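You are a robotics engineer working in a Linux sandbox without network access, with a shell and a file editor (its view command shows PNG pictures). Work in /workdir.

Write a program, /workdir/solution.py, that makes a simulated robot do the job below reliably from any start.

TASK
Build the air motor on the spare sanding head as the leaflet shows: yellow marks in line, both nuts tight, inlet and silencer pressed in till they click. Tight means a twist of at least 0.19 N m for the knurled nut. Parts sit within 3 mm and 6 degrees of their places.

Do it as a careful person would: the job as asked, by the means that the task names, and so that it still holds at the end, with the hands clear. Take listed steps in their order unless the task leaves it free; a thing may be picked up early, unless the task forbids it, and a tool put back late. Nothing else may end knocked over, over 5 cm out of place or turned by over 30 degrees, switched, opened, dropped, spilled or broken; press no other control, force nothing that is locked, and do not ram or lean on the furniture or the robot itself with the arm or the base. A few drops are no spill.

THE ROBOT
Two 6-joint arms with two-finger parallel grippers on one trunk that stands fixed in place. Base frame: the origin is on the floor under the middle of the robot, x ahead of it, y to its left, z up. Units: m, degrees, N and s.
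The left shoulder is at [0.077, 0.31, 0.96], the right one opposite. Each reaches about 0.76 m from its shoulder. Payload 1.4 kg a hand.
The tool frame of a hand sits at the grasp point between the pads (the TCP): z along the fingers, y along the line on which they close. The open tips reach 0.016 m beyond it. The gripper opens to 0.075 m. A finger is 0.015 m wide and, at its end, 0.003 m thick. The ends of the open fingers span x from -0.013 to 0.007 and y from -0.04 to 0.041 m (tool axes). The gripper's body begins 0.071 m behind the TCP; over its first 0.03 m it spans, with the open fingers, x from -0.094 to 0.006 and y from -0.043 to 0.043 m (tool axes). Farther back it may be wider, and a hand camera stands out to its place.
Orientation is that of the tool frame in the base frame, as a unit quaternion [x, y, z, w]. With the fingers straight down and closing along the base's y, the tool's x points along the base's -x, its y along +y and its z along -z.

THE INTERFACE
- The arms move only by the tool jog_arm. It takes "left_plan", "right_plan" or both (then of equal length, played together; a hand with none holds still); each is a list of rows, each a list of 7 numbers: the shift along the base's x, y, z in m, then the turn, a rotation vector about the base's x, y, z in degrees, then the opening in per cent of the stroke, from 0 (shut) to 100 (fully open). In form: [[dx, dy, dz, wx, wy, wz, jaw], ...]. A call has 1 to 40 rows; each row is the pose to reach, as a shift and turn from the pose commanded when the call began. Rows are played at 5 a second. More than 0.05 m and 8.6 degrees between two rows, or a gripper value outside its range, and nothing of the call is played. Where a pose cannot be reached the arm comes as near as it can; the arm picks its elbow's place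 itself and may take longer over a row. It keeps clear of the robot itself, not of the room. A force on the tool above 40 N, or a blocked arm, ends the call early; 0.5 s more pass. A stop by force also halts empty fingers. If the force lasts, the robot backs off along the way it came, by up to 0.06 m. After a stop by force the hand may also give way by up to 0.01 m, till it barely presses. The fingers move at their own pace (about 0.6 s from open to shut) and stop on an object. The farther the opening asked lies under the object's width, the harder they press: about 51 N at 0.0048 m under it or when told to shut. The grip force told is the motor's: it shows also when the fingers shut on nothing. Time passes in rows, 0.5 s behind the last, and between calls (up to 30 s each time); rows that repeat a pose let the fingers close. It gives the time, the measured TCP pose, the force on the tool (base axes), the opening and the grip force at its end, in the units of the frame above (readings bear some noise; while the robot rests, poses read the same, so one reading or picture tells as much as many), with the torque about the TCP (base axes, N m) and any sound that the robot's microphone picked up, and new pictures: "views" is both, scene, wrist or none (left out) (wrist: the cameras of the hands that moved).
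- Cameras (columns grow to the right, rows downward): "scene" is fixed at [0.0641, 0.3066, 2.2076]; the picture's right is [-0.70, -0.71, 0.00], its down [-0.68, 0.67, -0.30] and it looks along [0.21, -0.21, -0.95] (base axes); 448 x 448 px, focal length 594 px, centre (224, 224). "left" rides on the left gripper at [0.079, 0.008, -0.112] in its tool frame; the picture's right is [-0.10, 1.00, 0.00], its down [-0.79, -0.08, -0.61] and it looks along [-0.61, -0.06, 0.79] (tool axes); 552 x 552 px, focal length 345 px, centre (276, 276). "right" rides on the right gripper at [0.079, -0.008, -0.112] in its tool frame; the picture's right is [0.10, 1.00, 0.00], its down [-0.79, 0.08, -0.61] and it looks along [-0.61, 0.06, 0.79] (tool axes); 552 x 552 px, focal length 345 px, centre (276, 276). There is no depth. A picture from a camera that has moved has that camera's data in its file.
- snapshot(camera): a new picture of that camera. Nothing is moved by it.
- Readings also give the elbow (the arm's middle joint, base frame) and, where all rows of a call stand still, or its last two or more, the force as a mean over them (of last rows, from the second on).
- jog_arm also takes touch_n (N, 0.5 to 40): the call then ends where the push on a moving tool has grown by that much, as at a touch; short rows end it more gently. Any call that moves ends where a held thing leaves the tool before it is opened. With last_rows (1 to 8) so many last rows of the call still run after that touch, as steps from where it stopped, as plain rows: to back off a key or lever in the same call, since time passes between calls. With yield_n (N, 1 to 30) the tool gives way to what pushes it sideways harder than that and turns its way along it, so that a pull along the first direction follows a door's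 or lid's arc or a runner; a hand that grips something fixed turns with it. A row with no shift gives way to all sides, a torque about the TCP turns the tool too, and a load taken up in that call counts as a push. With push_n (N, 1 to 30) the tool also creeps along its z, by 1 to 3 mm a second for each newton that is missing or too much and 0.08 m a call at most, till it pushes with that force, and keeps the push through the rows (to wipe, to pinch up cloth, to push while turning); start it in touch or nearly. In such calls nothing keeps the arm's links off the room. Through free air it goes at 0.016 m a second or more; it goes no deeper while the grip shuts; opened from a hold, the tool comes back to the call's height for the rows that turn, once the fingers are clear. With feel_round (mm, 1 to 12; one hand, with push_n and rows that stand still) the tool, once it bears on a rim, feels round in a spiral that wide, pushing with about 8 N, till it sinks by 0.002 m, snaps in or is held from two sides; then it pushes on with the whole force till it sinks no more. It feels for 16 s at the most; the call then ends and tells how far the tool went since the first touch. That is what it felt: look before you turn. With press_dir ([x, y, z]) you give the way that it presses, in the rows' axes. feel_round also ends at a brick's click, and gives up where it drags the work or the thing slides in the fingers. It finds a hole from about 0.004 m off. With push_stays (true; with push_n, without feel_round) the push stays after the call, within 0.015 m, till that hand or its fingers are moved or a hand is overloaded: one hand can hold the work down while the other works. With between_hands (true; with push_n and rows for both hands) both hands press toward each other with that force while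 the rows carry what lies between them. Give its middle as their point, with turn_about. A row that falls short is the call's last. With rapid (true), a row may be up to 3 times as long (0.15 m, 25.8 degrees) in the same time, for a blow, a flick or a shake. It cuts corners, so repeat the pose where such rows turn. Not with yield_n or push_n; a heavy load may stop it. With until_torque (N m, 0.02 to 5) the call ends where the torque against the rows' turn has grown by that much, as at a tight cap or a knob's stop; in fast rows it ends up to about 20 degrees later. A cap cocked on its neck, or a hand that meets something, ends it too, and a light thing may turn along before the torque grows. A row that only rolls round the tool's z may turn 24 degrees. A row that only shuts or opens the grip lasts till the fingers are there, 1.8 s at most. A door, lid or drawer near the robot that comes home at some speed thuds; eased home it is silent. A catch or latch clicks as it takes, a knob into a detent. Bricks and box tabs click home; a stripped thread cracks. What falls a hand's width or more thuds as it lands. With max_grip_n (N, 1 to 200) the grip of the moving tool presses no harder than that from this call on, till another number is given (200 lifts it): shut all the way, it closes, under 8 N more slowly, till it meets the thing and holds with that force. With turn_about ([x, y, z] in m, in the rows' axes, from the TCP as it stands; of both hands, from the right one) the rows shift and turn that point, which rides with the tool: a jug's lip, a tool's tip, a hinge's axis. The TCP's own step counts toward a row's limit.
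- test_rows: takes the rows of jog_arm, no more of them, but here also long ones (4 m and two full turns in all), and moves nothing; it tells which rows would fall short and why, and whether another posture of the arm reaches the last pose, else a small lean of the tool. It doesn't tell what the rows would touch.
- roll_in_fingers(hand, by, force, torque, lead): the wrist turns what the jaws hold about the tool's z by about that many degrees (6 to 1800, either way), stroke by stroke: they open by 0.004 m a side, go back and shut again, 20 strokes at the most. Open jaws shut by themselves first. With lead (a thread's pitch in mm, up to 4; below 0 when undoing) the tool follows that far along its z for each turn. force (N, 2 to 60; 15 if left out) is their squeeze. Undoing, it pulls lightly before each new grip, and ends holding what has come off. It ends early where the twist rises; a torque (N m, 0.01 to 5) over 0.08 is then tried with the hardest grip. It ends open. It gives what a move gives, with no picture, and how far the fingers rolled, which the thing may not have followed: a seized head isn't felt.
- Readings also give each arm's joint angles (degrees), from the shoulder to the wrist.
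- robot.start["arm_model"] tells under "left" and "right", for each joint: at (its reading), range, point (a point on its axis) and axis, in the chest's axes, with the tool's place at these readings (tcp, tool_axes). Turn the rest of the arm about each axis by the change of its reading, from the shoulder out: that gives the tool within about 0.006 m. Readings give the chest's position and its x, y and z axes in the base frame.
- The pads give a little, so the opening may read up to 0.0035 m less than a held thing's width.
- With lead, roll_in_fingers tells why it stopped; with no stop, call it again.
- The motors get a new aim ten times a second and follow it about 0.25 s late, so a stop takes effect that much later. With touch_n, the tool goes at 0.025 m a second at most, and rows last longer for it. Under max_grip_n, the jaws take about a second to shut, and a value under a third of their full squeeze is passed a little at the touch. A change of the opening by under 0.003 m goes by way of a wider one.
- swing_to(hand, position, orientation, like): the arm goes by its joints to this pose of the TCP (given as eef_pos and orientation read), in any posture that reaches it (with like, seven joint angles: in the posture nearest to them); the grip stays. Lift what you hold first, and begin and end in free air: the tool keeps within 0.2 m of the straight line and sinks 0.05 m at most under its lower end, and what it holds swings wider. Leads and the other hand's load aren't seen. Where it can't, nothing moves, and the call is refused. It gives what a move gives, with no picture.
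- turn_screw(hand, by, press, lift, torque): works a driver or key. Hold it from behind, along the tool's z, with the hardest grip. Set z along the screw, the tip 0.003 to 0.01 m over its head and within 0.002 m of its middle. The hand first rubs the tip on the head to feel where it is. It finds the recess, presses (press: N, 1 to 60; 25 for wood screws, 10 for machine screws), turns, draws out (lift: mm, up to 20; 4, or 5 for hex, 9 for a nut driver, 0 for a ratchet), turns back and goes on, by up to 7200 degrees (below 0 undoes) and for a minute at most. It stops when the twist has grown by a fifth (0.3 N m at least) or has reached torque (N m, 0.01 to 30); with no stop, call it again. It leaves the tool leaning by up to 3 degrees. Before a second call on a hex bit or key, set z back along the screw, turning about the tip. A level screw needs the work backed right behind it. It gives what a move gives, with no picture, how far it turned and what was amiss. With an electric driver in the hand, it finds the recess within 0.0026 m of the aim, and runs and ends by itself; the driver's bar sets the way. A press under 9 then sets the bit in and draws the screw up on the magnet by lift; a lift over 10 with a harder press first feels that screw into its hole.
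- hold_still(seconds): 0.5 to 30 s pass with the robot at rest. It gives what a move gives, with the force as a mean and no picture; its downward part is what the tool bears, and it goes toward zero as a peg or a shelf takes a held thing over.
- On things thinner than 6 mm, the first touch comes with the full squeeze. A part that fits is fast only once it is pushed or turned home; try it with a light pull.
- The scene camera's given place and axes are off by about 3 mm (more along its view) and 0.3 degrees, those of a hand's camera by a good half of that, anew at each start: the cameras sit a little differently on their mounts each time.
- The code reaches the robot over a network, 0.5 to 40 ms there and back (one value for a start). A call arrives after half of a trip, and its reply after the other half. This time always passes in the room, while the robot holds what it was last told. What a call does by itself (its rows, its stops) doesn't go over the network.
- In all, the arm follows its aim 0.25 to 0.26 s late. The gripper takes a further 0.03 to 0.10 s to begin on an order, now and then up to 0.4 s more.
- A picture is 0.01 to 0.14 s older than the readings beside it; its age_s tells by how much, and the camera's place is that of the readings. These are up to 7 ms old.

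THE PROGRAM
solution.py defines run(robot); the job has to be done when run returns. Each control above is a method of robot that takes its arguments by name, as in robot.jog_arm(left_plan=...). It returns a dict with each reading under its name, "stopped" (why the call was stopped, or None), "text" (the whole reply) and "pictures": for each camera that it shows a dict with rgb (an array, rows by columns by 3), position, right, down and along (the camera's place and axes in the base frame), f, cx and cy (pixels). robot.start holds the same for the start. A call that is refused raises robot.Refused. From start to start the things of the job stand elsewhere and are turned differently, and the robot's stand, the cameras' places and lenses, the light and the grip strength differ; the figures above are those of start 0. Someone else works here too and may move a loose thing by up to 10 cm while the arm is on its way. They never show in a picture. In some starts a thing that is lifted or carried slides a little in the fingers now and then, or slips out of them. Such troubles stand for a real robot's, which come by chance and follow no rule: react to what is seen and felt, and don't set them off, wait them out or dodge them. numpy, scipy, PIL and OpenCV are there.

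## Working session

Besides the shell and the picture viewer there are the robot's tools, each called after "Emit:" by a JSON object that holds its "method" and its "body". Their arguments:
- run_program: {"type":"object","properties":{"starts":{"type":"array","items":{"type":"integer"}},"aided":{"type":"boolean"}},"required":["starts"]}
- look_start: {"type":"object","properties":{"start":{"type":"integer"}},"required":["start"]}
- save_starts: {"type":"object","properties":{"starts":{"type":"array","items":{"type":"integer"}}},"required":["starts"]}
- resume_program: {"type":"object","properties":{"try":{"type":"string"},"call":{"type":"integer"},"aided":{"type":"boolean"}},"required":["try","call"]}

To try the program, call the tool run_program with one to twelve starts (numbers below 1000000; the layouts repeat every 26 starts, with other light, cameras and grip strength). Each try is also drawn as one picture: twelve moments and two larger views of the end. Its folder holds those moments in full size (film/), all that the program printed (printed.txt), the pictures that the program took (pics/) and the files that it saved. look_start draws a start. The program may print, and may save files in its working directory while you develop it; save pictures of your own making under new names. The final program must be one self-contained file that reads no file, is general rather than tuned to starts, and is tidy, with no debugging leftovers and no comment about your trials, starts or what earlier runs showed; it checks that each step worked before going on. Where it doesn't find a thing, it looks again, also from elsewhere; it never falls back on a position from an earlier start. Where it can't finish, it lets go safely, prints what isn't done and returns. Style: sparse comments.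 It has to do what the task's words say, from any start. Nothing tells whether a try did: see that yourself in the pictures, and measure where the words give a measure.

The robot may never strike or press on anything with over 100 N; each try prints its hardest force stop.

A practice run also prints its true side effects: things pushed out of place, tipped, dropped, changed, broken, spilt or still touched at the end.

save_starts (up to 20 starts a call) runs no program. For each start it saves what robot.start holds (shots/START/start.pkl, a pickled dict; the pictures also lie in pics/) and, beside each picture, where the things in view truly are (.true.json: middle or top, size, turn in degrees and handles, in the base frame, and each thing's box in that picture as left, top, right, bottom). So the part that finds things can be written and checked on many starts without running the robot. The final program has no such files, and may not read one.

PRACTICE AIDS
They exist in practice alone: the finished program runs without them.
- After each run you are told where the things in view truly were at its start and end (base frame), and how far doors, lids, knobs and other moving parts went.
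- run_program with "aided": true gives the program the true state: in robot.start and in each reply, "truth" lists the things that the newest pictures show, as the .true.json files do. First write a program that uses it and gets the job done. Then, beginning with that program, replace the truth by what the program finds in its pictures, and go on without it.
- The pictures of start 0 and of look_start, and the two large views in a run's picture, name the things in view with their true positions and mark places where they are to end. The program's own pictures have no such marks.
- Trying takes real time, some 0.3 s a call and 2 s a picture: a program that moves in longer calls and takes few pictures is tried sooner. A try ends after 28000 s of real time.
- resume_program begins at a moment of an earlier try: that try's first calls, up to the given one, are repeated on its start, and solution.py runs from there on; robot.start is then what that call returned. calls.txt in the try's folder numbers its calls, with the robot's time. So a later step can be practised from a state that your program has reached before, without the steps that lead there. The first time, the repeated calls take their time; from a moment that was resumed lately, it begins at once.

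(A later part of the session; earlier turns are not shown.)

```bash
cd /workdir; cat src/d_vision.py src/e_arm.py
```

```text
# ---------------------------------------------------------------- pictures

CAMERA_MOUNT = {
    "left": pose([0.079, 0.0077, -0.1125], turn([-0.4964, -0.5475, 1.6013])),
    "right": pose([0.079, -0.0077, -0.1125], turn([-0.5336, -0.4839, 1.4151])),
}


def sample(image, pixels):
    grid = pixels.astype(np.float32)
    return cv2.remap(image, grid[..., 0], grid[..., 1], cv2.INTER_LINEAR, borderMode=cv2.BORDER_REPLICATE)


class View:
    """A hand camera's picture, with the pose that the camera truly had."""

    def __init__(self, picture, camera, mount, opening):
        self.rgb, self.focal = picture["rgb"], picture["f"]
        self.centre = np.array([picture["cx"], picture["cy"]]) - 0.5
        self.camera, self.mount, self.hand = camera, mount, hand_shape(opening)
        self.screens = []

    @property
    def tool(self):
        return self.camera @ inv(self.mount)

    def tones(self):
        return cv2.GaussianBlur(np.sqrt(self.rgb.astype(np.float32) + 8), (0, 0), 0.6)

    def clear(self):
        """The pixels that the camera's own hand leaves free."""
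        mask = np.zeros(self.rgb.shape[:2], np.uint8)
        mask[3:-3, 3:-3] = 1
        for corners in self.hand.pieces + [box((-94, 8), (-47, 47), (-56, -88))]:
            hull = cv2.convexHull(np.round(np.clip(self.project(apply(self.tool, corners)), -3000, 3000)).astype(np.int32))
            cv2.fillConvexPoly(mask, hull, 0)
            cv2.polylines(mask, [hull], True, 0, 12)
        return mask > 0

    def project(self, points, camera=None):
        camera = self.camera if camera is None else camera
        local = (points - camera[:3, 3]) @ camera[:3, :3]
        return self.centre + self.focal * local[..., :2] / np.maximum(local[..., 2:], 1e-3)

    def rays(self, pixels):
        flat = (np.asarray(pixels) - self.centre) / self.focal
        return unit(np.concatenate([flat, np.ones_like(flat[..., :1])], -1) @ self.camera[:3, :3].T)

    def on_level(self, pixels, z):
        rays = self.rays(pixels)
        return self.camera[:3, 3] + rays * (z - self.camera[2, 3]) / np.minimum(rays[..., 2:], -1e-3)

    def shows(self, points, of=None):
        seen = (np.abs(self.project(points) - self.centre) < self.centre - 3).all(1)
        for shape, T in ([(self.hand, self.tool)] if self.hand else []) + self.screens:
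            if seen.any() and shape is not of:
                into = inv(T)
                seen[seen] = ~shape.hides(apply(into, self.camera[:3, 3]), apply(into, points[seen]), -0.2 * MM)
        return seen

    def edges(self, shape, T):
        """The shape's edge points in sight (its own frame), their pixels and their normals in the picture."""
        local, tangents = shape.edges(apply(inv(T), self.camera[:3, 3]))
        seen = self.shows(apply(T, local), shape)
        local, tangents = local[seen], tangents[seen]
        pixels = self.project(apply(T, local))
        along = unit(self.project(apply(T, local + 1e-4 * tangents)) - pixels)
        return local, pixels, along[:, ::-1] * [1, -1]

    def contrast(self, pixels, normals, offsets):
        """How sharply the picture changes across each edge, at offsets along its normal."""
        along = normals[:, None, ::-1] * [1, -1]
        line = pixels[:, None] + offsets[:, None] * normals[:, None]
        a, b, c, d = (sample(self.tones, line + i * 0.6 * normals[:, None] + j * along)
                      for i, j in ((1, 0.7), (1, -0.7), (-1, 0.7), (-1, -0.7)))
        return np.maximum(norm(a + b - c - d) / 2.4 - 0.7 * norm(a - b + c - d) / 2.8, 0)

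    def find_edges(self, pixels, normals, reach):
        """For each edge point the offset of the likeliest edge near it, and how far to trust that."""
        offsets = np.arange(-np.ceil(2 * reach) - 1, np.ceil(2 * reach) + 2) / 2
        strength = self.contrast(pixels, normals, offsets)
        left, middle, right = strength[:, :-2], strength[:, 1:-1], strength[:, 2:]
        merit = np.sqrt(middle) * ((middle >= left) & (middle > right)) * np.exp(-0.8 * (offsets[1:-1] / reach) ** 2)
        best = np.arange(len(pixels)), merit.argmax(1)
        fine = 0.25 * (left[best] - right[best]) / np.minimum(left[best] + right[best] - 2 * middle[best], -1e-6)
        trust = np.clip((middle[best] - 0.12) / 0.4, 0, 1) * (merit[best] > 0)
        return offsets[1:-1][best[1]] + np.clip(fine, -0.3, 0.3), trust

    def colours(self, points):
        """Colours at those of the points that are in sight."""
        points = points[self.shows(points)]
        if not len(points):
            return np.zeros((0, 3))
        return sample(self.rgb, self.project(points)[None])[0].astype(float)


def edge_scores(views, shape, T, moves):
    """How well the shape's edges lie on edges of the pictures after each move (x, y, z, yaw)."""
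    total, count = np.zeros(len(moves)), 0
    for view in views:
        local, _, normals = view.edges(shape, T)
        if len(local) < 6:
            continue
        stride = 1 + len(local) // 120
        arms, normals = local[::stride] @ T[:3, :3].T, normals[::stride]
        points = T[:3, 3] + moves[:, None, :3] + arms + moves[:, None, 3:] * np.cross(UP, arms)
        pixels, along = view.project(points), normals[:, ::-1] * [1, -1]
        across = norm(sample(view.tones, pixels + normals) - sample(view.tones, pixels - normals))
        lengthwise = norm(sample(view.tones, pixels + along) - sample(view.tones, pixels - along))
        strength = np.maximum(across - 1.2 * lengthwise, 0)
        total += (strength / (strength + 0.8)).sum(1)
        count += len(arms)
    return total / max(count, 1)


def search(views, shape, T, radius, step):
    """The best level shift of the shape within the radius, and its score."""
    ticks = np.arange(-int(radius / step), int(radius / step) + 1) * step
    moves = np.array([(x, y, 0, 0) for x in ticks for y in ticks if np.hypot(x, y) <= radius])
    scores = edge_scores(views, shape, T, moves)
    best = np.argmax(scores * (1 - 0.1 * (norm(moves) / radius) ** 2))
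    return shift(*moves[best, :3]) @ T, scores[best]


def pixel_jacobian(view, points, pivot):
    """How the points' pixels move when they shift and turn about the pivot."""
    R = view.camera[:3, :3]
    local = (points - view.camera[:3, 3]) @ R
    slopes = view.focal / local[:, 2, None, None] * (R.T[:2] - (local[:, :2] / local[:, 2:])[:, :, None] * R.T[2])
    return np.concatenate([slopes, np.cross((points - pivot)[:, None], slopes)], axis=2)


class Fit:
    """A shape's pose fitted to edges. The columns of freedom span how far it may lie from the guess."""

    def __init__(self, views, shape, guess, freedom, reaches=(4, 3, 2, 1.5), start=None, marks=None):
        self.pose = guess if start is None else start
        x = np.linalg.lstsq(freedom, gap(self.pose, guess), rcond=None)[0]
        self.support, self.count, information = 0.0, 0, np.eye(len(x))
        for reach in reaches:
            J, error, trust = self.measure(views, shape, reach, marks)
            self.count = len(error)
            if self.count < 6:
                break
            J, step = J @ freedom, np.zeros(len(x))
            for scale in (reach / 2, reach / 3, reach / 4):
                weight = trust / (1 + ((error - J @ step) / scale) ** 2) ** 1.5
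                information = J.T @ (weight[:, None] * J) + np.eye(len(x))
                step = np.linalg.solve(information, J.T @ (weight * error) - x)
            x = x + step
            self.pose = nudged(guess, freedom @ x)
            self.support = np.mean(np.minimum(2 * trust, 1) * (np.abs(error - J @ step) < 0.9))
        self.covariance = freedom @ np.linalg.inv(information) @ freedom.T
        self.surprise = norm(x)

    def measure(self, views, shape, reach, marks):
        rows, pivot = [np.zeros((0, 8))], self.pose[:3, 3]
        for view in views:
            local, pixels, normals = view.edges(shape, self.pose)
            if len(local):
                J = np.einsum("ni,nij->nj", normals, pixel_jacobian(view, apply(self.pose, local), pivot))
                rows.append(np.column_stack([J, *view.find_edges(pixels, normals, reach)]))
        if marks:
            points = apply(self.pose, [point for point, _ in marks])
            error = np.array([pixel for _, pixel in marks]) - views[0].project(points)
            J = pixel_jacobian(views[0], points, pivot).reshape(-1, 6)
            rows.append(np.column_stack([J, error.ravel(), np.full(len(J), 40.0)]))
        rows = np.vstack(rows)
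        return rows[:, :6], rows[:, 6], rows[:, 7]


def spread(level, height, tilt, yaw):
    """Freedom of a pose, in millimetres and degrees."""
    return np.diag([level * MM, level * MM, height * MM, tilt * DEG, tilt * DEG, yaw * DEG]) + 1e-9 * np.eye(6)
# ---------------------------------------------------------------- arms

# How far a command can lead a joint before friction yields: unloaded, and more for each N m.
FRICTION = np.array([0.32, 0.28, 0.3, 0.83, 0.85, 0.95]) * DEG
LOAD_FRICTION = np.array([0.133, 0.133, 0.133, 0.25, 0.25, 0.25]) * DEG
SAG = np.array([0, 0.029, 0.025, 0.1, 0.5, 0]) * DEG
JOINT_LAG = np.array([0.17, 0.1, 0.05, 0.1, 0.15, 0.18]) * DEG
JOINT_STIFFNESS = np.array([80.0, 80.0, 80.0, 10.0, 10.0, 10.0])
FINE_JOINTS = [1, 3, 4]
HOME_LEVERS = jacobian("left", np.array([0, 0, 90, 90, 0, 0]) * DEG)[:3]

# An arm's errors: joint offsets, flex per N m, shift and tilt of its base, shift and turn of its camera.
USUAL_ERRORS = np.r_[np.array([0, 0.1, -0.3, 0.5, 0, 0, 0, 0.04, 0.12, 0.35, 1.4, 0]) * DEG,
                     0, 0, 0, 0, -0.7 * DEG, np.zeros(6)]
ERROR_SPREAD = np.r_[np.array([0.5, 0.25, 0.4, 3.5, 2, 3.5, 0, 0.01, 0.02, 0.08, 0.35, 0]) * DEG,
                     2.5 * MM, 2.5 * MM, MM, 0.35 * DEG, 0.3 * DEG, np.full(3, 1.6 * MM), np.full(3, 0.13 * DEG)]


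class Arm:
    """One arm, driven in true joint angles: its reading errors and its friction are made up for."""

    def __init__(self, robot, hand):
        self.robot, self.hand = robot, hand
        self.set_errors(np.zeros(len(USUAL_ERRORS)))
        self.sightings, self.seen_mount = [], None
        self.way, self.boost = np.zeros(6), np.zeros((2, 3))
        self.force, self.force_point = np.zeros(3), np.zeros(3)
        self.opening, self.held, self.in_hand = FULL_OPENING, None, None
        self.note(robot.start)
        self.command = self.reading.copy()

    def set_errors(self, x):
        self.errors, e = x, USUAL_ERRORS + ERROR_SPREAD * x
        self.offset, self.flex = e[:6], e[6:12]
        stand = shift(*arm_base(self.hand))
        self.base = nudged(stand, np.r_[e[12:15] - HOME_LEVERS @ self.offset, e[15:17], 0]) @ inv(stand)
        self.into_base = inv(self.base)
        self.low = np.maximum(JOINT_LOW, COMMAND_LOW + self.offset + 2 * DEG)
        self.high = np.minimum(JOINT_HIGH, COMMAND_HIGH + self.offset - 2 * DEG)
        self.mount = nudged(CAMERA_MOUNT[self.hand], e[17:])

    def forward(self, q):
        return self.base @ forward(self.hand, q)

    def inverse(self, T):
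        return inverse(self.hand, self.into_base @ T)

    def margin(self, q):
        return np.minimum(q - self.low, self.high - q).min()

    def reach(self, T):
        """Joint angles that put the fingertips where T has them; the tool leans if it has to."""
        tip = apply(T, FINGERTIP)
        across = unit(np.cross(UP, tip - arm_base(self.hand)))
        tried = []
        for lean in sorted(np.arange(-45, 30, 1.5), key=abs):
            tried.append(self.inverse(turned_about(T, tip, across * lean * DEG)))
            if self.margin(tried[-1]) > -DEG:
                break
        return np.clip(max(tried, key=self.margin), self.low - DEG, self.high + DEG)

    def note(self, reply):
        """Takes in a reply; the joint readings are sharpened with the finer position reading."""
        self.reply = reply
        side, j = SIDE[self.hand], np.array(reply[self.hand + "_joint angles"]) * DEG
        q = np.array([-side * j[0], j[1], j[3], j[4], side * (j[5] - np.pi / 2), side * j[6]])
        J = jacobian(self.hand, q)[:3]
        miss = np.array(reply[self.hand + "_eef_pos"]) - forward(self.hand, q)[:3, 3]
        self.reading = q + J.T @ np.linalg.solve(J @ J.T + 0.015 * np.eye(3), miss)
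        self.width = reply[self.hand + "_width"]

    def error(self, q):
        return self.offset + self.flex * (gravity_torque(self.hand, q) - self.effort(q))

    def effort(self, q):
        """The joint torques that exert the wanted force."""
        if not self.force.any():
            return np.zeros(6)
        return self.force @ jacobian(self.hand, q, apply(forward(self.hand, q), self.force_point))[:3]

    def bias(self, q):
        """How far the command must lie from the joints to make up for sag and to exert the wanted force."""
        return self.effort(q) / JOINT_STIFFNESS - SAG * gravity_torque(self.hand, q)

    def band(self, q):
        return FRICTION + LOAD_FRICTION * np.abs(gravity_torque(self.hand, q) - self.effort(q))

    @property
    def strain(self):
        """What the motors pull with beyond that bias, in units of their friction."""
        q = self.reading + self.offset
        return (self.command - self.bias(q) - self.reading) / self.band(q)

    @property
    def motor(self):
        """The readings less the play by which each link trails its motor."""
        return self.reading - JOINT_LAG * np.clip(self.strain, -1, 1)

    @property
    def q(self):
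        return self.motor + self.error(self.reading + self.offset)

    @property
    def tool(self):
        return self.forward(self.q)

    def swing(self, q):
        self.command = q - self.error(q)
        T = forward(self.hand, self.command)
        self.note(self.robot.swing_to(hand=self.hand, position=T[:3, 3].tolist(),
                                      orientation=Rotation.from_matrix(T[:3, :3]).as_quat().tolist()))

    def pin_command(self):
        """After a stop the commanded pose is not known; this sets it to where the arm is."""
        self.way[:] = 0
        try:
            self.swing(self.reading + self.error(self.reading + self.offset))
        except self.robot.Refused:
            self.command = self.reading.copy()

    def play(self, commands, openings=None, **options):
        """Plays joint commands as rows. Returns False if the robot stopped on the way."""
        openings = [self.opening] * len(commands) if openings is None else openings
        steps, last = [], self.command
        for command, opening in zip(commands, openings):
            command = np.clip(command, COMMAND_LOW, COMMAND_HIGH)
            d = gap(forward(self.hand, command), forward(self.hand, last))
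            count = 1 + int(max(norm(d[:3]) / 0.046, norm(d[3:]) / (8 * DEG)))
            steps += [(last + (command - last) * (i + 1) / count, opening) for i in range(count)]
            last = command
        for first in range(0, len(steps), 40):
            part, origin, rows = steps[first:first + 40], forward(self.hand, self.command), []
            for command, opening in part:
                d = gap(forward(self.hand, command), origin)
                rows.append([*d[:3].tolist(), *(d[3:] / DEG).tolist(), float(np.clip(100 * opening / FULL_OPENING, 0, 100))])
            before = self.reading  #D
            self.note(self.robot.jog_arm(**{self.hand + "_plan": rows}, **options))
            trace(self, before, part, options)  #D
            self.command, self.opening = part[-1]
            if self.reply["stopped"] or "out of reach" in self.reply["text"]:
                log('STOP', self.reply["stopped"], [l for l in self.reply["text"].split("\n") if "reach" in l], level=0)  #D
                self.pin_command()
                return False
        return True

    def commands_for(self, path):
        """Commands that lead each joint by its friction, so that the arm itself runs along the path."""
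        commands, last = [], self.q
        for q in path:
            self.way = np.clip(self.way + (q - last) / (0.12 * DEG), -1, 1)
            commands.append(q - self.error(q) + self.bias(q) + self.way * (self.band(q) + JOINT_LAG))
            last = q
        return commands

    def follow(self, path, ease=False, **options):
        """Runs along the postures. With ease, the motors let off at the end and friction holds the arm."""
        begin, commands = self.q, self.commands_for(path)
        first_way = np.clip((path[0] - begin) / (0.12 * DEG), -1, 1)
        taut = self.reading + self.bias(begin) + 0.8 * first_way * self.band(begin)
        slack = commands[-1] - self.way * (self.band(path[-1]) + JOINT_LAG) * [0.3, 1, 1, 1, 1, 1]
        return self.play([taut] + commands + commands[-1:] + [slack] * ease, **options)

    def go(self, goal, step=0.012, **options):
        return self.follow(self.line_path(self.tool, goal, step), **options)

    def land(self, goal, rise=14 * MM):
        """Comes down on the goal with every joint on the move, which leaves the least to friction."""
        tip = apply(goal, FINGERTIP)
        twist = 2 * DEG * (unit((tip - arm_base(self.hand)) * [1, 1, 0]) - UP)
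        high = shift(z=rise) @ turned_about(goal, tip, twist)
        self.follow(self.line_path(self.tool, high, 0.012) + self.line_path(high, goal, min(rise / 2.9, 8 * MM)), ease=True)
        log('   land', ((self.q - self.reach(goal)) / DEG).round(2), (gap(self.tool, goal)[:3] / MM).round(1), 'q3', round(self.q[2] / DEG), level=2)  #D

    def grip(self, opening, squeeze=200):
        self.play([self.command] * 2, [opening] * 2, max_grip_n=squeeze)

    def fine_levers(self, point):
        return jacobian(self.hand, self.q, apply(self.into_base, point))[:3, FINE_JOINTS]

    def tap(self, turns, tolerances):
        """Turns the fine joints by fractions of a degree, with pulses that barely overcome their friction."""
        start, levers = np.array(self.reply[self.hand + "_eef_pos"]), jacobian(self.hand, self.reading)[:3, FINE_JOINTS]
        left = turns
        for _ in range(8):
            ways, size = np.sign(left) * (np.abs(left) > tolerances), np.abs(left)
            if not ways.any():
                break
            side, long = ((ways > 0).astype(int), np.arange(3)), (size * np.abs(ways)).max() > 0.45 * DEG
            onset = [1.2, 1, 1] + 0.4 * self.boost[side] if long else [1.7, 1.2, 1.2] + self.boost[side]
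            strength = onset * self.band(self.q)[FINE_JOINTS] + size * (0.95 if long else 2.1)
            pulse, rest, elbow = self.command.copy(), self.command.copy(), self.reading[2]
            centre = (self.reading + self.bias(self.q))[FINE_JOINTS]
            pulse[FINE_JOINTS], rest[FINE_JOINTS] = centre + ways * strength, centre + ways * size
            self.play([pulse] * (1 + long) + [rest])
            before, left = left, turns - np.linalg.solve(levers, np.array(self.reply[self.hand + "_eef_pos"]) - start)
            if abs(self.reading[2] - elbow) < 0.15 * DEG:
                share = (before - left) * ways / np.maximum(size, 1e-9)
                self.boost[side] = np.clip(self.boost[side] + np.abs(ways) * np.clip(0.22 * (0.85 - share), -0.2, 0.2), -0.5, 0.7)
            log('   tap', (before / DEG * abs(ways)).round(2), ((before - left) / DEG).round(2), level=2)  #D
        self.way[FINE_JOINTS] = 0

    def sink(self, by, levers):
        """Lowers the tool by the shoulder alone, so that it keeps to a known arc."""
        taut = (self.reading + self.bias(self.q) + self.band(self.q))[1]
        commands = np.tile(self.command, (2 + int(by / (2.5 * MM)), 1))
        commands[:, 1] = taut - np.linspace(0, by, len(commands)) / levers[2, 0]
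        self.way[:] = 0, 1, 0, 0, 0, 0
        self.play(list(commands))

    def shake(self):
        """Rocks the joints just beyond their friction, so that a part that binds can find its way."""
        centre = self.command - self.way * (self.band(self.q) + JOINT_LAG) * [1, 0, 1, 1, 1, 1]
        reach = self.band(self.q) * [1.2, 0, 0.9, 1.5, 1.5, 1.5]
        self.play([centre + reach * np.cos(k * np.pi / 3 + np.array([0, 0, 1.6, 1.6, 0, 3])) for k in range(12)] + [centre])
        self.way *= [0, 1, 0, 0, 0, 0]

    def relax(self):
        self.way[:] = 0
        self.play([self.reading + self.bias(self.q)])

    def joint_path(self, start, goal, step=0.04):
        count = 1
        while True:
            path = [start + (goal - start) * i / count for i in range(count + 1)]
            poses = [forward(self.hand, q) for q in path]
            gaps = np.array([gap(a, b) for a, b in zip(poses[1:], poses)])
            excess = max(norm(gaps[:, :3]).max() / step, norm(gaps[:, 3:]).max() / (7.5 * DEG))
            if excess <= 1:
                return path[1:]
            count = max(count + 1, int(count * excess))

    def line_path(self, start, goal, step):
        d = gap(goal, start)
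        count = 1 + int(max(norm(d[:3]) / step, norm(d[3:]) / (6 * DEG)))
        return [self.reach(nudged(start, d * (i + 1) / count)) for i in range(count)]

    def view(self):
        view = View(self.robot.snapshot(camera=self.hand)["pictures"][self.hand], self.tool @ self.mount, self.mount, self.width)
        view.arm, view.motor, view.opening = self, self.motor, self.width
        return view

    def camera_at(self, motor):
        return self.forward(motor + self.error(motor + self.offset)) @ self.mount

    def find_fingers(self, views):
        """Places the camera on the hand by the outline of the open fingers, dark in all the views."""
        view = views[0]
        picture = dict(rgb=np.max([v.rgb for v in views], axis=0), f=view.focal, cx=view.centre[0] + 0.5, cy=view.centre[1] + 0.5)
        view = View(picture, self.mount, self.mount, FULL_OPENING)
        view.hand = None
        start = search([view], FINGER_OUTLINE, np.eye(4), 4 * MM, 0.4 * MM)[0]
        fit = Fit([view], FINGER_OUTLINE, np.eye(4), spread(2, 2, 0, 0), start=start)
        if fit.support > 0.8:
            self.seen_mount = inv(fit.pose) @ self.mount

    def calibrate(self, head, head_spread):
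        """Fits the arm's errors to its sightings of the head. Returns the head's pose."""
        weights = []
        for motor, _, covariance in self.sightings:
            J = jacobian(self.hand, motor, head[:3, 3])
            weights.append(np.linalg.cholesky(np.linalg.inv(2 * covariance + (0.06 * DEG) ** 2 * J @ J.T)).T)

        def misses(x):
            self.set_errors(x[6:])
            place = nudged(head, head_spread @ x[:6])
            rows = [w @ gap(self.camera_at(motor) @ seen, place) for w, (motor, seen, _) in zip(weights, self.sightings)]
            if self.seen_mount is not None:
                rows.append(np.r_[(self.mount @ inv(self.seen_mount))[:3, 3] / (0.15 * MM), 0, 0, 0])
            return np.array(rows)

        x = np.r_[np.zeros(6), self.errors]
        for tolerance in (100, 20, 6, 6):
            r = misses(x)
            trust = 1 / np.sqrt(1 + (norm(r)[:, None] / tolerance) ** 2)
            J = np.array([((misses(x + 1e-4 * e) - r) * trust).ravel() / 1e-4 for e in np.eye(len(x))])
            x = x - np.linalg.solve(J @ J.T + np.eye(len(x)), J @ (r * trust).ravel() + x)
        self.misfit = np.median(norm(misses(x)))
        return nudged(head, head_spread @ x[:6])
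```

```bash
cd /workdir; cat src/f_head.py src/g_room.py src/h_survey.py src/i_locate.py
```

```text
# ---------------------------------------------------------------- the head as a landmark

def dark_spots(view, radii=(2.5, 3.5, 5)):
    """Pixels that are dark inside a bright ring, the clearest first."""
    grey = view.tones.mean(2)
    best = np.zeros_like(grey)
    for r in radii:
        soft = cv2.GaussianBlur(grey, (0, 0), r / 6)
        around = [cv2.warpAffine(soft, np.array([[1, 0, r * np.cos(a)], [0, 1, r * np.sin(a)]]), soft.shape[::-1],
                                 borderMode=cv2.BORDER_REPLICATE) for a in np.arange(8) * np.pi / 4]
        best = np.maximum(best, np.partition(around, 1, axis=0)[1] - soft)
    rows, columns = np.nonzero((best == cv2.dilate(best, np.ones((9, 9)))) & (best > 0.8) & view.clear)
    order = np.argsort(-best[rows, columns])[:60]
    return np.column_stack([columns, rows])[order].astype(float)


def screw_marks(view, head, reach=3.0):
    """The screw sockets of the head that show near where they are expected: (point, pixel) each."""
    margin = int(reach * 4)
    ticks = np.arange(-15 - margin, 16 + margin) * 0.25 * MM
    patch = np.stack([*np.meshgrid(ticks, ticks), np.zeros((len(ticks), len(ticks)))], -1)
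    radius = norm(patch[margin:-margin, margin:-margin])
    template = np.clip(radius / (1.4 * MM) - 1, 0, 1).astype(np.float32)
    inside = (radius < 3.8 * MM).astype(np.float32)
    rim = 4 * MM * np.array([[1, 0, 0], [-1, 0, 0], [0, 1, 0], [0, -1, 0]])
    eye, marks = apply(inv(head), view.camera[:3, 3]), []
    for screw in SCREWS:
        if not view.shows(apply(head, screw + rim)).all() or HEAD.hides(eye, screw + rim, 0).any():
            continue
        flat = sample(view.tones, view.project(apply(head, screw + patch))).mean(2)
        match = np.nan_to_num(cv2.matchTemplate(flat, template, cv2.TM_CCOEFF_NORMED, mask=inside), posinf=0, neginf=0)
        v, u = np.unravel_index(match.argmax(), match.shape)
        if match[v, u] > 0.7 and 0 < min(u, v) and max(u, v) < 2 * margin:
            du, dv = ((a - c) / (2 * min(a + c - 2 * b, -1e-6)) for a, b, c in (match[v, u - 1:u + 2], match[v - 1:v + 2, u]))
            marks.append((screw, view.project(apply(head, screw + 0.25 * MM * np.array([u + du - margin, v + dv - margin, 0])))))
    return marks


def head_from_marks(view, head, marks):
    points, pixels = (np.array(column) for column in zip(*marks))
    freedom, x, guess = spread(40, 20, 4, 4), np.zeros(6), head
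    for _ in range(4):
        J = pixel_jacobian(view, apply(head, points), head[:3, 3]).reshape(-1, 6) @ freedom
        error = (pixels - view.project(apply(head, points))).ravel()
        x = x + np.linalg.solve(J.T @ J + np.eye(6), J.T @ error - x)
        head = nudged(guess, freedom @ x)
    return head


def follow_head(view, head):
    """Fits the head where it shows within a few millimetres of the given pose."""
    marks = screw_marks(view, head, 4)
    if len(marks) < 3:
        return None
    fit = Fit([view], HEAD, head_from_marks(view, head, marks), spread(5, 5, 2, 2), (4, 3), marks=marks)
    marks = screw_marks(view, fit.pose, 1.5)
    fit = Fit([view], HEAD, fit.pose, spread(5, 5, 2, 2), (2, 1.5), marks=marks)
    return fit if len(marks) >= 3 and fit.support > 0.7 else None


def recognise_head(view):
    """Finds the pattern of the seven screws without knowing where the head stands."""
    spots = dark_spots(view)
    if len(spots) < 5:
        return None
    guesses = []
    for i, j in itertools.combinations(range(len(SCREWS)), 2):
        a, b = (view.on_level(spots, TABLE_Z + SCREWS[k, 2])[:, :2] @ [1, 1j] for k in (i, j))
        first, second = SCREWS[[i, j], :2] @ [1, 1j]
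        ratio = (b[None] - a[:, None]) / (second - first)
        for m, n in zip(*np.nonzero((np.abs(np.abs(ratio) - 1) < 0.12) & (np.abs(np.angle(ratio)) < 30 * DEG))):
            places = a[m] + ratio[m, n] * (SCREWS[:, :2] @ [1, 1j] - first)
            misses = norm(view.project(np.column_stack([places.real, places.imag, TABLE_Z + SCREWS[:, 2]]))[:, None] - spots)
            middle = places[:4].mean()
            guess = shift(middle.real, middle.imag, TABLE_Z) @ rot_z(np.angle(ratio[m, n]))
            guesses.append((np.exp(-(misses.min(1) / 7) ** 2).sum(), guess, misses))
    for _, guess, misses in sorted(guesses, key=lambda g: -g[0])[:8]:
        head = head_from_marks(view, guess, [(s, spots[m.argmin()]) for s, m in zip(SCREWS, misses) if m.min() < 9])
        fit = follow_head(view, head)
        if fit:
            return fit
    return None
# ---------------------------------------------------------------- keeping clear of things

# Balls round the hand's motor and camera, and coarser ones round its fingers: x, y, z and radius in the tool frame.
HAND_BALLS = np.array([[-44, 0, -115, 32], [-44, 0, -142, 32], [-44, 0, -170, 36], [15, 0, -135, 16], [45, 4, -135, 16],
                       [87, 8, -123, 31]]) * MM
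FINGER_BALLS = np.array([[-3, 2, 4, 15], [-18, 8, -28, 28], [-20, 10, -70, 36], [-68, 10, -68, 36]]) * MM
PLATFORM_X, PLATFORM_Z = 0.14, 0.92


class Thing:
    def __init__(self, kind, T, shape=None):
        self.kind, self.pose, self.shape = kind, T, shape or SHAPES[kind]
        self.built = False

    @property
    def middle(self):
        return apply(self.pose, self.shape.height / 2 * UP)

    @property
    def cloud(self):
        return apply(self.pose, self.shape.cloud)


def arm_balls(arm, q):
    """The tool's pose, and the centres and radii of balls that cover the arm from the palm back."""
    points, axes, T = chain(arm.hand, q)
    _, shoulder, elbow, wrist, knuckle, _ = points
    centres = np.vstack([apply(T, HAND_BALLS[:, :3] * [1, SIDE[arm.hand], 1]), knuckle + 0.03 * axes[4], knuckle + 0.062 * axes[4],
                         wrist + 0.05 * axes[4], wrist + np.outer([0, 0.2, 0.4, 0.6, 0.8, 1], elbow - wrist), (elbow + shoulder) / 2])
    return arm.base @ T, apply(arm.base, centres), np.r_[HAND_BALLS[:, 3], 0.036, 0.04, 0.03, np.full(7, 0.045)]


def finger_balls(T, opening):
    centres = FINGER_BALLS[:, :3] + [0, opening / 2, 0]
    return apply(T, np.vstack([centres, centres * [1, -1, 1]])), np.tile(FINGER_BALLS[:, 3], 2)


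class Space:
    """What one arm must keep clear of. Clearances are ratios: 1 is just enough for comfort, 0 is a touch."""

    def __init__(self, arm, things, walls, other=None, other_postures=()):
        self.arm, self.walls = arm, walls
        self.cloud = np.vstack([thing.cloud for thing in things])
        self.tree = cKDTree(self.cloud, balanced_tree=False)
        self.focus, self.nearby = np.zeros(3), None
        self.other_centres, self.other_radii = np.zeros((1, 3)), np.zeros(1)
        for q in other_postures:
            T, centres, radii = arm_balls(other, q)
            fingers, finger_radii = finger_balls(T, max(other.opening, other.width))
            self.other_centres = np.vstack([self.other_centres, centres, fingers])
            self.other_radii = np.r_[self.other_radii, radii, finger_radii]

    def near(self, point):
        if norm(point - self.focus) > 0.03:
            self.focus, self.nearby = point, self.cloud[self.tree.query_ball_point(point, 0.19)]
        return self.nearby

    def clearance(self, q, opening, footing=False):
        """With footing, what lies lower than the fingertips may be as close to them as it likes."""
        T, centres, radii = arm_balls(self.arm, q)
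        hand = hand_shape(opening)
        corners = apply(T, hand.corners)
        room = min((centres[:, 2] - radii).min(), corners[hand.corners[:, 2] < 0, 2].min() + 4 * MM) - TABLE_Z
        if room < 0:
            return room / (9 * MM)
        room = min(room, (self.tree.query(centres, distance_upper_bound=0.09)[0] - radii).min())
        fingers, finger_radii = finger_balls(T, opening)
        own = np.vstack([centres[:8], fingers])
        room = min(room, (np.hypot(np.maximum(own[:, 0] - PLATFORM_X, 0), np.maximum(own[:, 2] - PLATFORM_Z, 0)) - 0.036).min(),
                   norm(own[:, None] - [arm_base(self.arm.hand), centres[-1]]).min() - 0.1)
        centres, radii = np.vstack([centres, fingers]), np.r_[radii, finger_radii]
        room = min(room, (centres[:, :2] @ self.walls[:, :2].T + self.walls[:, 2] - radii[:, None]).min(),
                   (norm(centres[:, None] - self.other_centres) - radii[:, None] - self.other_radii).min() - 12 * MM)
        ratio = min(room / (9 * MM), 4.0)
        if ratio < 0:
            return ratio
        points = self.near(T[:3, 3])
        local = (points - T[:3, 3]) @ T[:3, :3]
        close = (np.abs(local - [-0.044, 0, -0.042]) < [0.07, 0.045 + max(opening / 2, 0.02), 0.08]).all(1)
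        if footing:
            close &= (points[:, 2] > corners[hand.corners[:, 2] > 0, 2].min() - 0.2 * MM) | (local[:, 2] < -0.02)
        local = local[close]
        if len(local):
            ratio = min(ratio, (hand.distance(local) / (1.2 * MM + 0.035 * norm(local - FINGERTIP))).min())
        return ratio

    def comfort(self, T, opening):
        """How good a tool pose is for working in, by reach and clearance; 0 or less is impossible."""
        q = self.arm.inverse(T)
        margin = self.arm.margin(q) / DEG
        if margin < 0:
            return -1.0
        clear = self.clearance(q, opening, footing=True)
        steady = np.interp(q[2] / DEG, (35, 50, 62, 75), (0.55, 0.75, 0.93, 1))
        return steady * min(clear, 0.7 + margin / 6, 2.0) * (1 - 0.15 * np.exp(-margin / 12) - 0.1 * np.exp(-max(clear, 0) / 2))

    def passage(self, q, opening):
        """The clearance on the move, which takes in the fingertips and what they hold."""
        T = self.arm.forward(q)
        points = apply(T, FINGERTIP + np.outer([-0.5, 0.5], [0, opening, 0]))
        if self.arm.held:
            points = np.vstack([points, apply(T @ self.arm.in_hand, self.arm.held.shape.cloud[::7])])
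        room = min(self.tree.query(points, distance_upper_bound=0.04)[0].min(), points[:, 2].min() - TABLE_Z)
        return min(room / (9 * MM), self.clearance(q, opening))

    def route(self, start, goal, opening, leeway):
        """Postures that lead from start to goal, lifted as far as needed."""
        def raised(q, by):
            return self.arm.reach(shift(z=by) @ self.arm.forward(q)) if by else q

        def tightest(stops):
            worst = np.inf
            for a, b in zip(stops, stops[1:]):
                for q in self.arm.joint_path(a, b, 0.015):
                    tip = self.arm.forward(q)[:3, 3]
                    need = min(2.5, *(0.7 * min(c, 2.5) - 0.3 + norm(tip - end) / 0.04 for c, end in ends))
                    worst = min(worst, self.passage(q, opening) - need)
            return worst

        ends = [(self.passage(q, opening), self.arm.forward(q)[:3, 3]) for q in (start, goal)]
        heights = np.array([end[2] for _, end in ends])
        ways = [[start, goal]]
        for level, tilt in ((heights.max(), 0), (heights.max() + 0.04, 0), (max(heights.max() + 0.06, 0.97), 0), (1.0, 0.25)):
            a, b = (raised(q, max(level - z, 0)) - [0, tilt, 0, 0, 0, 0] for q, z in zip((start, goal), heights))
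            ways += [[start, a, b, goal]] + [[start, a, posture(self.arm, *REST), b, goal]] * int(level >= 0.97)
        tried = []
        for stops in sorted(ways, key=len):
            tried.append((tightest(stops), stops))
            if tried[-1][0] >= 0:
                break
        worst, stops = max(tried, key=lambda t: t[0])
        if worst < -leeway:
            raise Failure(f"no free way for the {self.arm.hand} arm")
        return stops
# ---------------------------------------------------------------- looking round

# Tool poses of the left hand high over the table: x, y, z, yaw and pitch. The right hand mirrors them.
LOOKOUTS = [(0.25, 0.33, 0.97, 0, -8), (0.34, 0.33, 1.0, 0, 8), (0.44, 0.33, 1.01, 0, 20), (0.55, 0.34, 1.01, 0, 30),
            (0.50, 0.12, 1.03, -20, 30), (0.42, 0.11, 1.02, -20, 14), (0.34, 0.10, 1.0, -15, 5), (0.25, 0.09, 0.97, -10, -6)]
REST = (0.29, 0.31, 1.0, 0, 10)


def tool_turn(yaw, pitch):
    return rot_z(yaw) @ rot_y(-pitch) @ DOWN


def posture(arm, x, y, z, yaw, pitch):
    side = SIDE[arm.hand]
    return np.clip(arm.inverse(shift(x, y * side, z) @ tool_turn(yaw * side * DEG, pitch * DEG)), arm.low - DEG, arm.high + DEG)


def head_lookouts(arm, head, count):
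    """Postures, as unlike as possible, from which the camera sees the whole head from a safe height."""
    found = []
    for yaw, pitch, roll, distance in itertools.product(range(-120, 121, 20), range(-20, 61, 10), (-15, 0, 15), (0.25, 0.33)):
        R = tool_turn(yaw * DEG, pitch * DEG) @ rot_x(roll * DEG)
        T = shift(*(head[:3, 3] + 0.04 * UP - apply(R, arm.mount[:3, 3] + distance * np.array([-0.3, 0, 0.95])))) @ R
        q, body = arm.inverse(T), apply(T, [[0, 0, 0], [0.11, 0, -0.12], [-0.09, 0, -0.1]]) - head[:3, 3]
        if (arm.margin(q) > 2 * DEG and body[:, 2].min() > 0.19 and body[:, 0].max() < 0.1
                and (SIDE[arm.hand] * (body[:, 1] + head[1, 3])).min() > -0.12):
            found.append(q)
    chosen = [arm.q]
    while found and len(chosen) <= count:
        chosen.append(max(found, key=lambda q: min(norm((q - c) * [3, 2, 2, 1.5, 1.5, 0.7]) for c in chosen)))
    return sorted(chosen[1:], key=lambda q: q[5])


def glide(arm, q, floor=0.93):
    """Goes to a posture through the free air above everything on the table."""
    path = arm.joint_path(arm.q, q)
    for step in path[:-1]:
        step[1] -= max(floor - arm.forward(step)[2, 3], 0) / 0.3
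    arm.follow(path)


def sight_head(arm, view, head):
    view.camera, view.mount = arm.camera_at(view.motor), arm.mount
    fit = (follow_head(view, head) if arm.sightings else None) or recognise_head(view)
    if fit:
        arm.sightings.append((view.motor, inv(view.camera) @ fit.pose, fit.covariance))
    return fit


def look_round(arm, head):
    """Pictures one half of the table and calibrates the arm on the head. Returns the views and the head's pose."""
    freedom = spread(60, 0, 0, 6) if head is None else spread(0, 0, 0, 0)
    views = []
    for opening in (2 * MM, FULL_OPENING):
        arm.opening = opening
        for lookout in LOOKOUTS:
            glide(arm, posture(arm, *lookout))
            views.append(arm.view())
            fit = sight_head(arm, views[-1], head) if lookout[3] or opening == FULL_OPENING else None
            if fit and head is None:
                head = shift(*fit.pose[:2, 3], TABLE_Z) @ rot_z(yaw_of(fit.pose))
        if head is not None:
            break
    else:
        raise Failure("the sanding head was not found")
    arm.opening, close_views = FULL_OPENING, []
    for q in head_lookouts(arm, head, 8):
        if arm.sightings:
            head = arm.calibrate(head, freedom)
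        glide(arm, np.clip(q, arm.low, arm.high))
        close_views.append(arm.view())
        sight_head(arm, close_views[-1], head)
    glide(arm, posture(arm, *REST))
    if len(arm.sightings) < 3:
        raise Failure(f"the {arm.hand} camera did not make out the head")
    head = arm.calibrate(head, freedom)
    arm.find_fingers(close_views)
    return views + close_views, arm.calibrate(head, freedom)
# ---------------------------------------------------------------- placing known things in pictures

def best_fit(fits):
    return max(fits, key=lambda fit: (fit.support - 0.4) * fit.count - 0.3 * fit.surprise ** 2)


def fit_resting(views, part, radius, holder=None):
    """A part that rests near its last known pose, on the table or in a holder."""
    wide, angular = radius > 8 * MM, part.kind not in ROUND
    if holder:
        fit = fit_resting(views, holder, radius)
        if fit.support > 0.4:
            guess = fit.pose @ inv(holder.pose) @ part.pose
            start = search(views, part.shape, guess, 4 * MM, 0.4 * MM)[0]
            seat, fit = fit.pose, best_fit(Fit(views, part.shape, guess, spread(1.5, 0.2, 2, 4 * angular), start=T) for T in (start, guess))
            fit.holder_pose = seat
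            return fit
    found = [search(views, part.shape, shift(z=z * MM) @ part.pose @ rot_z(a * DEG), radius, max(0.5 * MM, radius / 16))
             for z in ((-4, 0, 4) if wide else (0,)) for a in ((-4, 0, 4) if wide and angular else (0,))]
    starts = [T for T, _ in sorted(found, key=lambda f: -f[1])[:3]] + [part.pose]
    freedom = spread(radius / MM / 2, 2.5 if wide else 1.5, 0.5, 4 * angular)
    fit = best_fit(Fit(views, part.shape, part.pose, freedom, (4, 3, 2, 1.5), start) for start in starts)
    fit.holder_pose = None
    return fit


def fit_held(views, shape, own, in_hand, loose):
    """A part between the fingers of the hand that took the own view; if loose, it may have slid and swung in them."""
    guess = own.tool @ in_hand
    scale = np.array([3, 0.8, 3, 1.5, 4, 1.5] if loose else [0.8, 0.5, 0.8, 1, 2, 1]) * np.repeat([MM, DEG], 3)
    R, lever = own.tool[:3, :3], guess[:3, 3] - apply(own.tool, FINGERTIP * 0.8)
    freedom = np.block([[R, np.cross(R.T, lever).T], [np.zeros((3, 3)), R]]) * scale
    fit = Fit(views, shape, guess, freedom, (5, 4, 3, 2, 1.5) if loose else (3, 2, 1.5))
    if loose:
        sight = unit(fit.pose[:3, 3] - own.camera[:3, 3])
        fit = best_fit([fit] + [Fit(views, shape, guess, freedom, start=shift(*(d * MM * sight)) @ fit.pose) for d in (-8, -4, 4, 8)])
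    if loose and fit.support < 0.65:
        moves = [np.array([x, 0, z, 0, a, 0]) for x, z, a in itertools.product((-1.3, 0, 1.3), repeat=3)]
        fit = best_fit([fit] + [Fit(views, shape, guess, freedom, (5, 3, 2, 1.5), nudged(guess, freedom @ m)) for m in moves])
    return fit


def fit_seated(views, part, seat, highest):
    """A part somewhere on the upright line over its seat."""
    if not GRIPS[part.kind].symmetry:
        seat = seat @ rot_z(yaw_of(inv(seat) @ part.pose))
    heights = np.arange(0, highest + 2 * MM, 1.5 * MM)
    scores = [edge_scores(views, part.shape, shift(z=z) @ seat, np.zeros((1, 4)))[0] for z in heights]
    heights = {0.0, *heights[np.argsort(scores)[-3:]]}
    return best_fit(Fit(views, part.shape, shift(z=z) @ seat, spread(0.7, 1.5, 1.5, 3)) for z in heights)


def place_camera(view, head, built):
    """Corrects a view's camera by the head in it."""
    arm = view.arm
    J = jacobian(arm.hand, arm.q, apply(arm.into_base, head[:3, 3]))
    freedom = np.hstack([J * 0.12 * DEG, spread(0.8, 0.8, 0.05, 0.05)])
    marks = screw_marks(view, head, 4)
    start = search([view], HEAD, head, 4 * MM, 0.5 * MM)[0] if len(marks) < 2 else head
    fit = Fit([view], HEAD, head, freedom, (5, 3, 2, 1.5), start, marks)
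    log('   camera', arm.hand[0], (gap(fit.pose @ shift(z=.12), head @ shift(z=.12)) / U).round(1), round(fit.support, 2), fit.count, len(marks), level=2)  #D
    if fit.support > 0.4:
        view.camera = head @ inv(fit.pose) @ view.camera


def refit_mate(views, mate):
    """Corrects the pose of a part on the motor that has some play."""
    rotor = mate.kind == "rotor"
    freedom = spread(0.5, 0.3, 2 if mate.kind == "shaft" else 0.3, 15 if rotor else 1)
    fit = best_fit(Fit(views, ROTOR_TOP if rotor else mate.shape, mate.pose, freedom, (3, 2, 1.5), mate.pose @ rot_z(a * DEG))
                   for a in (range(-32, 33, 8) if rotor else (0,)))
    log('  mate', (gap(fit.pose, mate.pose) / U).round(1), round(fit.support, 2), fit.count, level=2)  #D
    if fit.support > 0.45 and fit.count > 20:
        mate.pose = fit.pose
```

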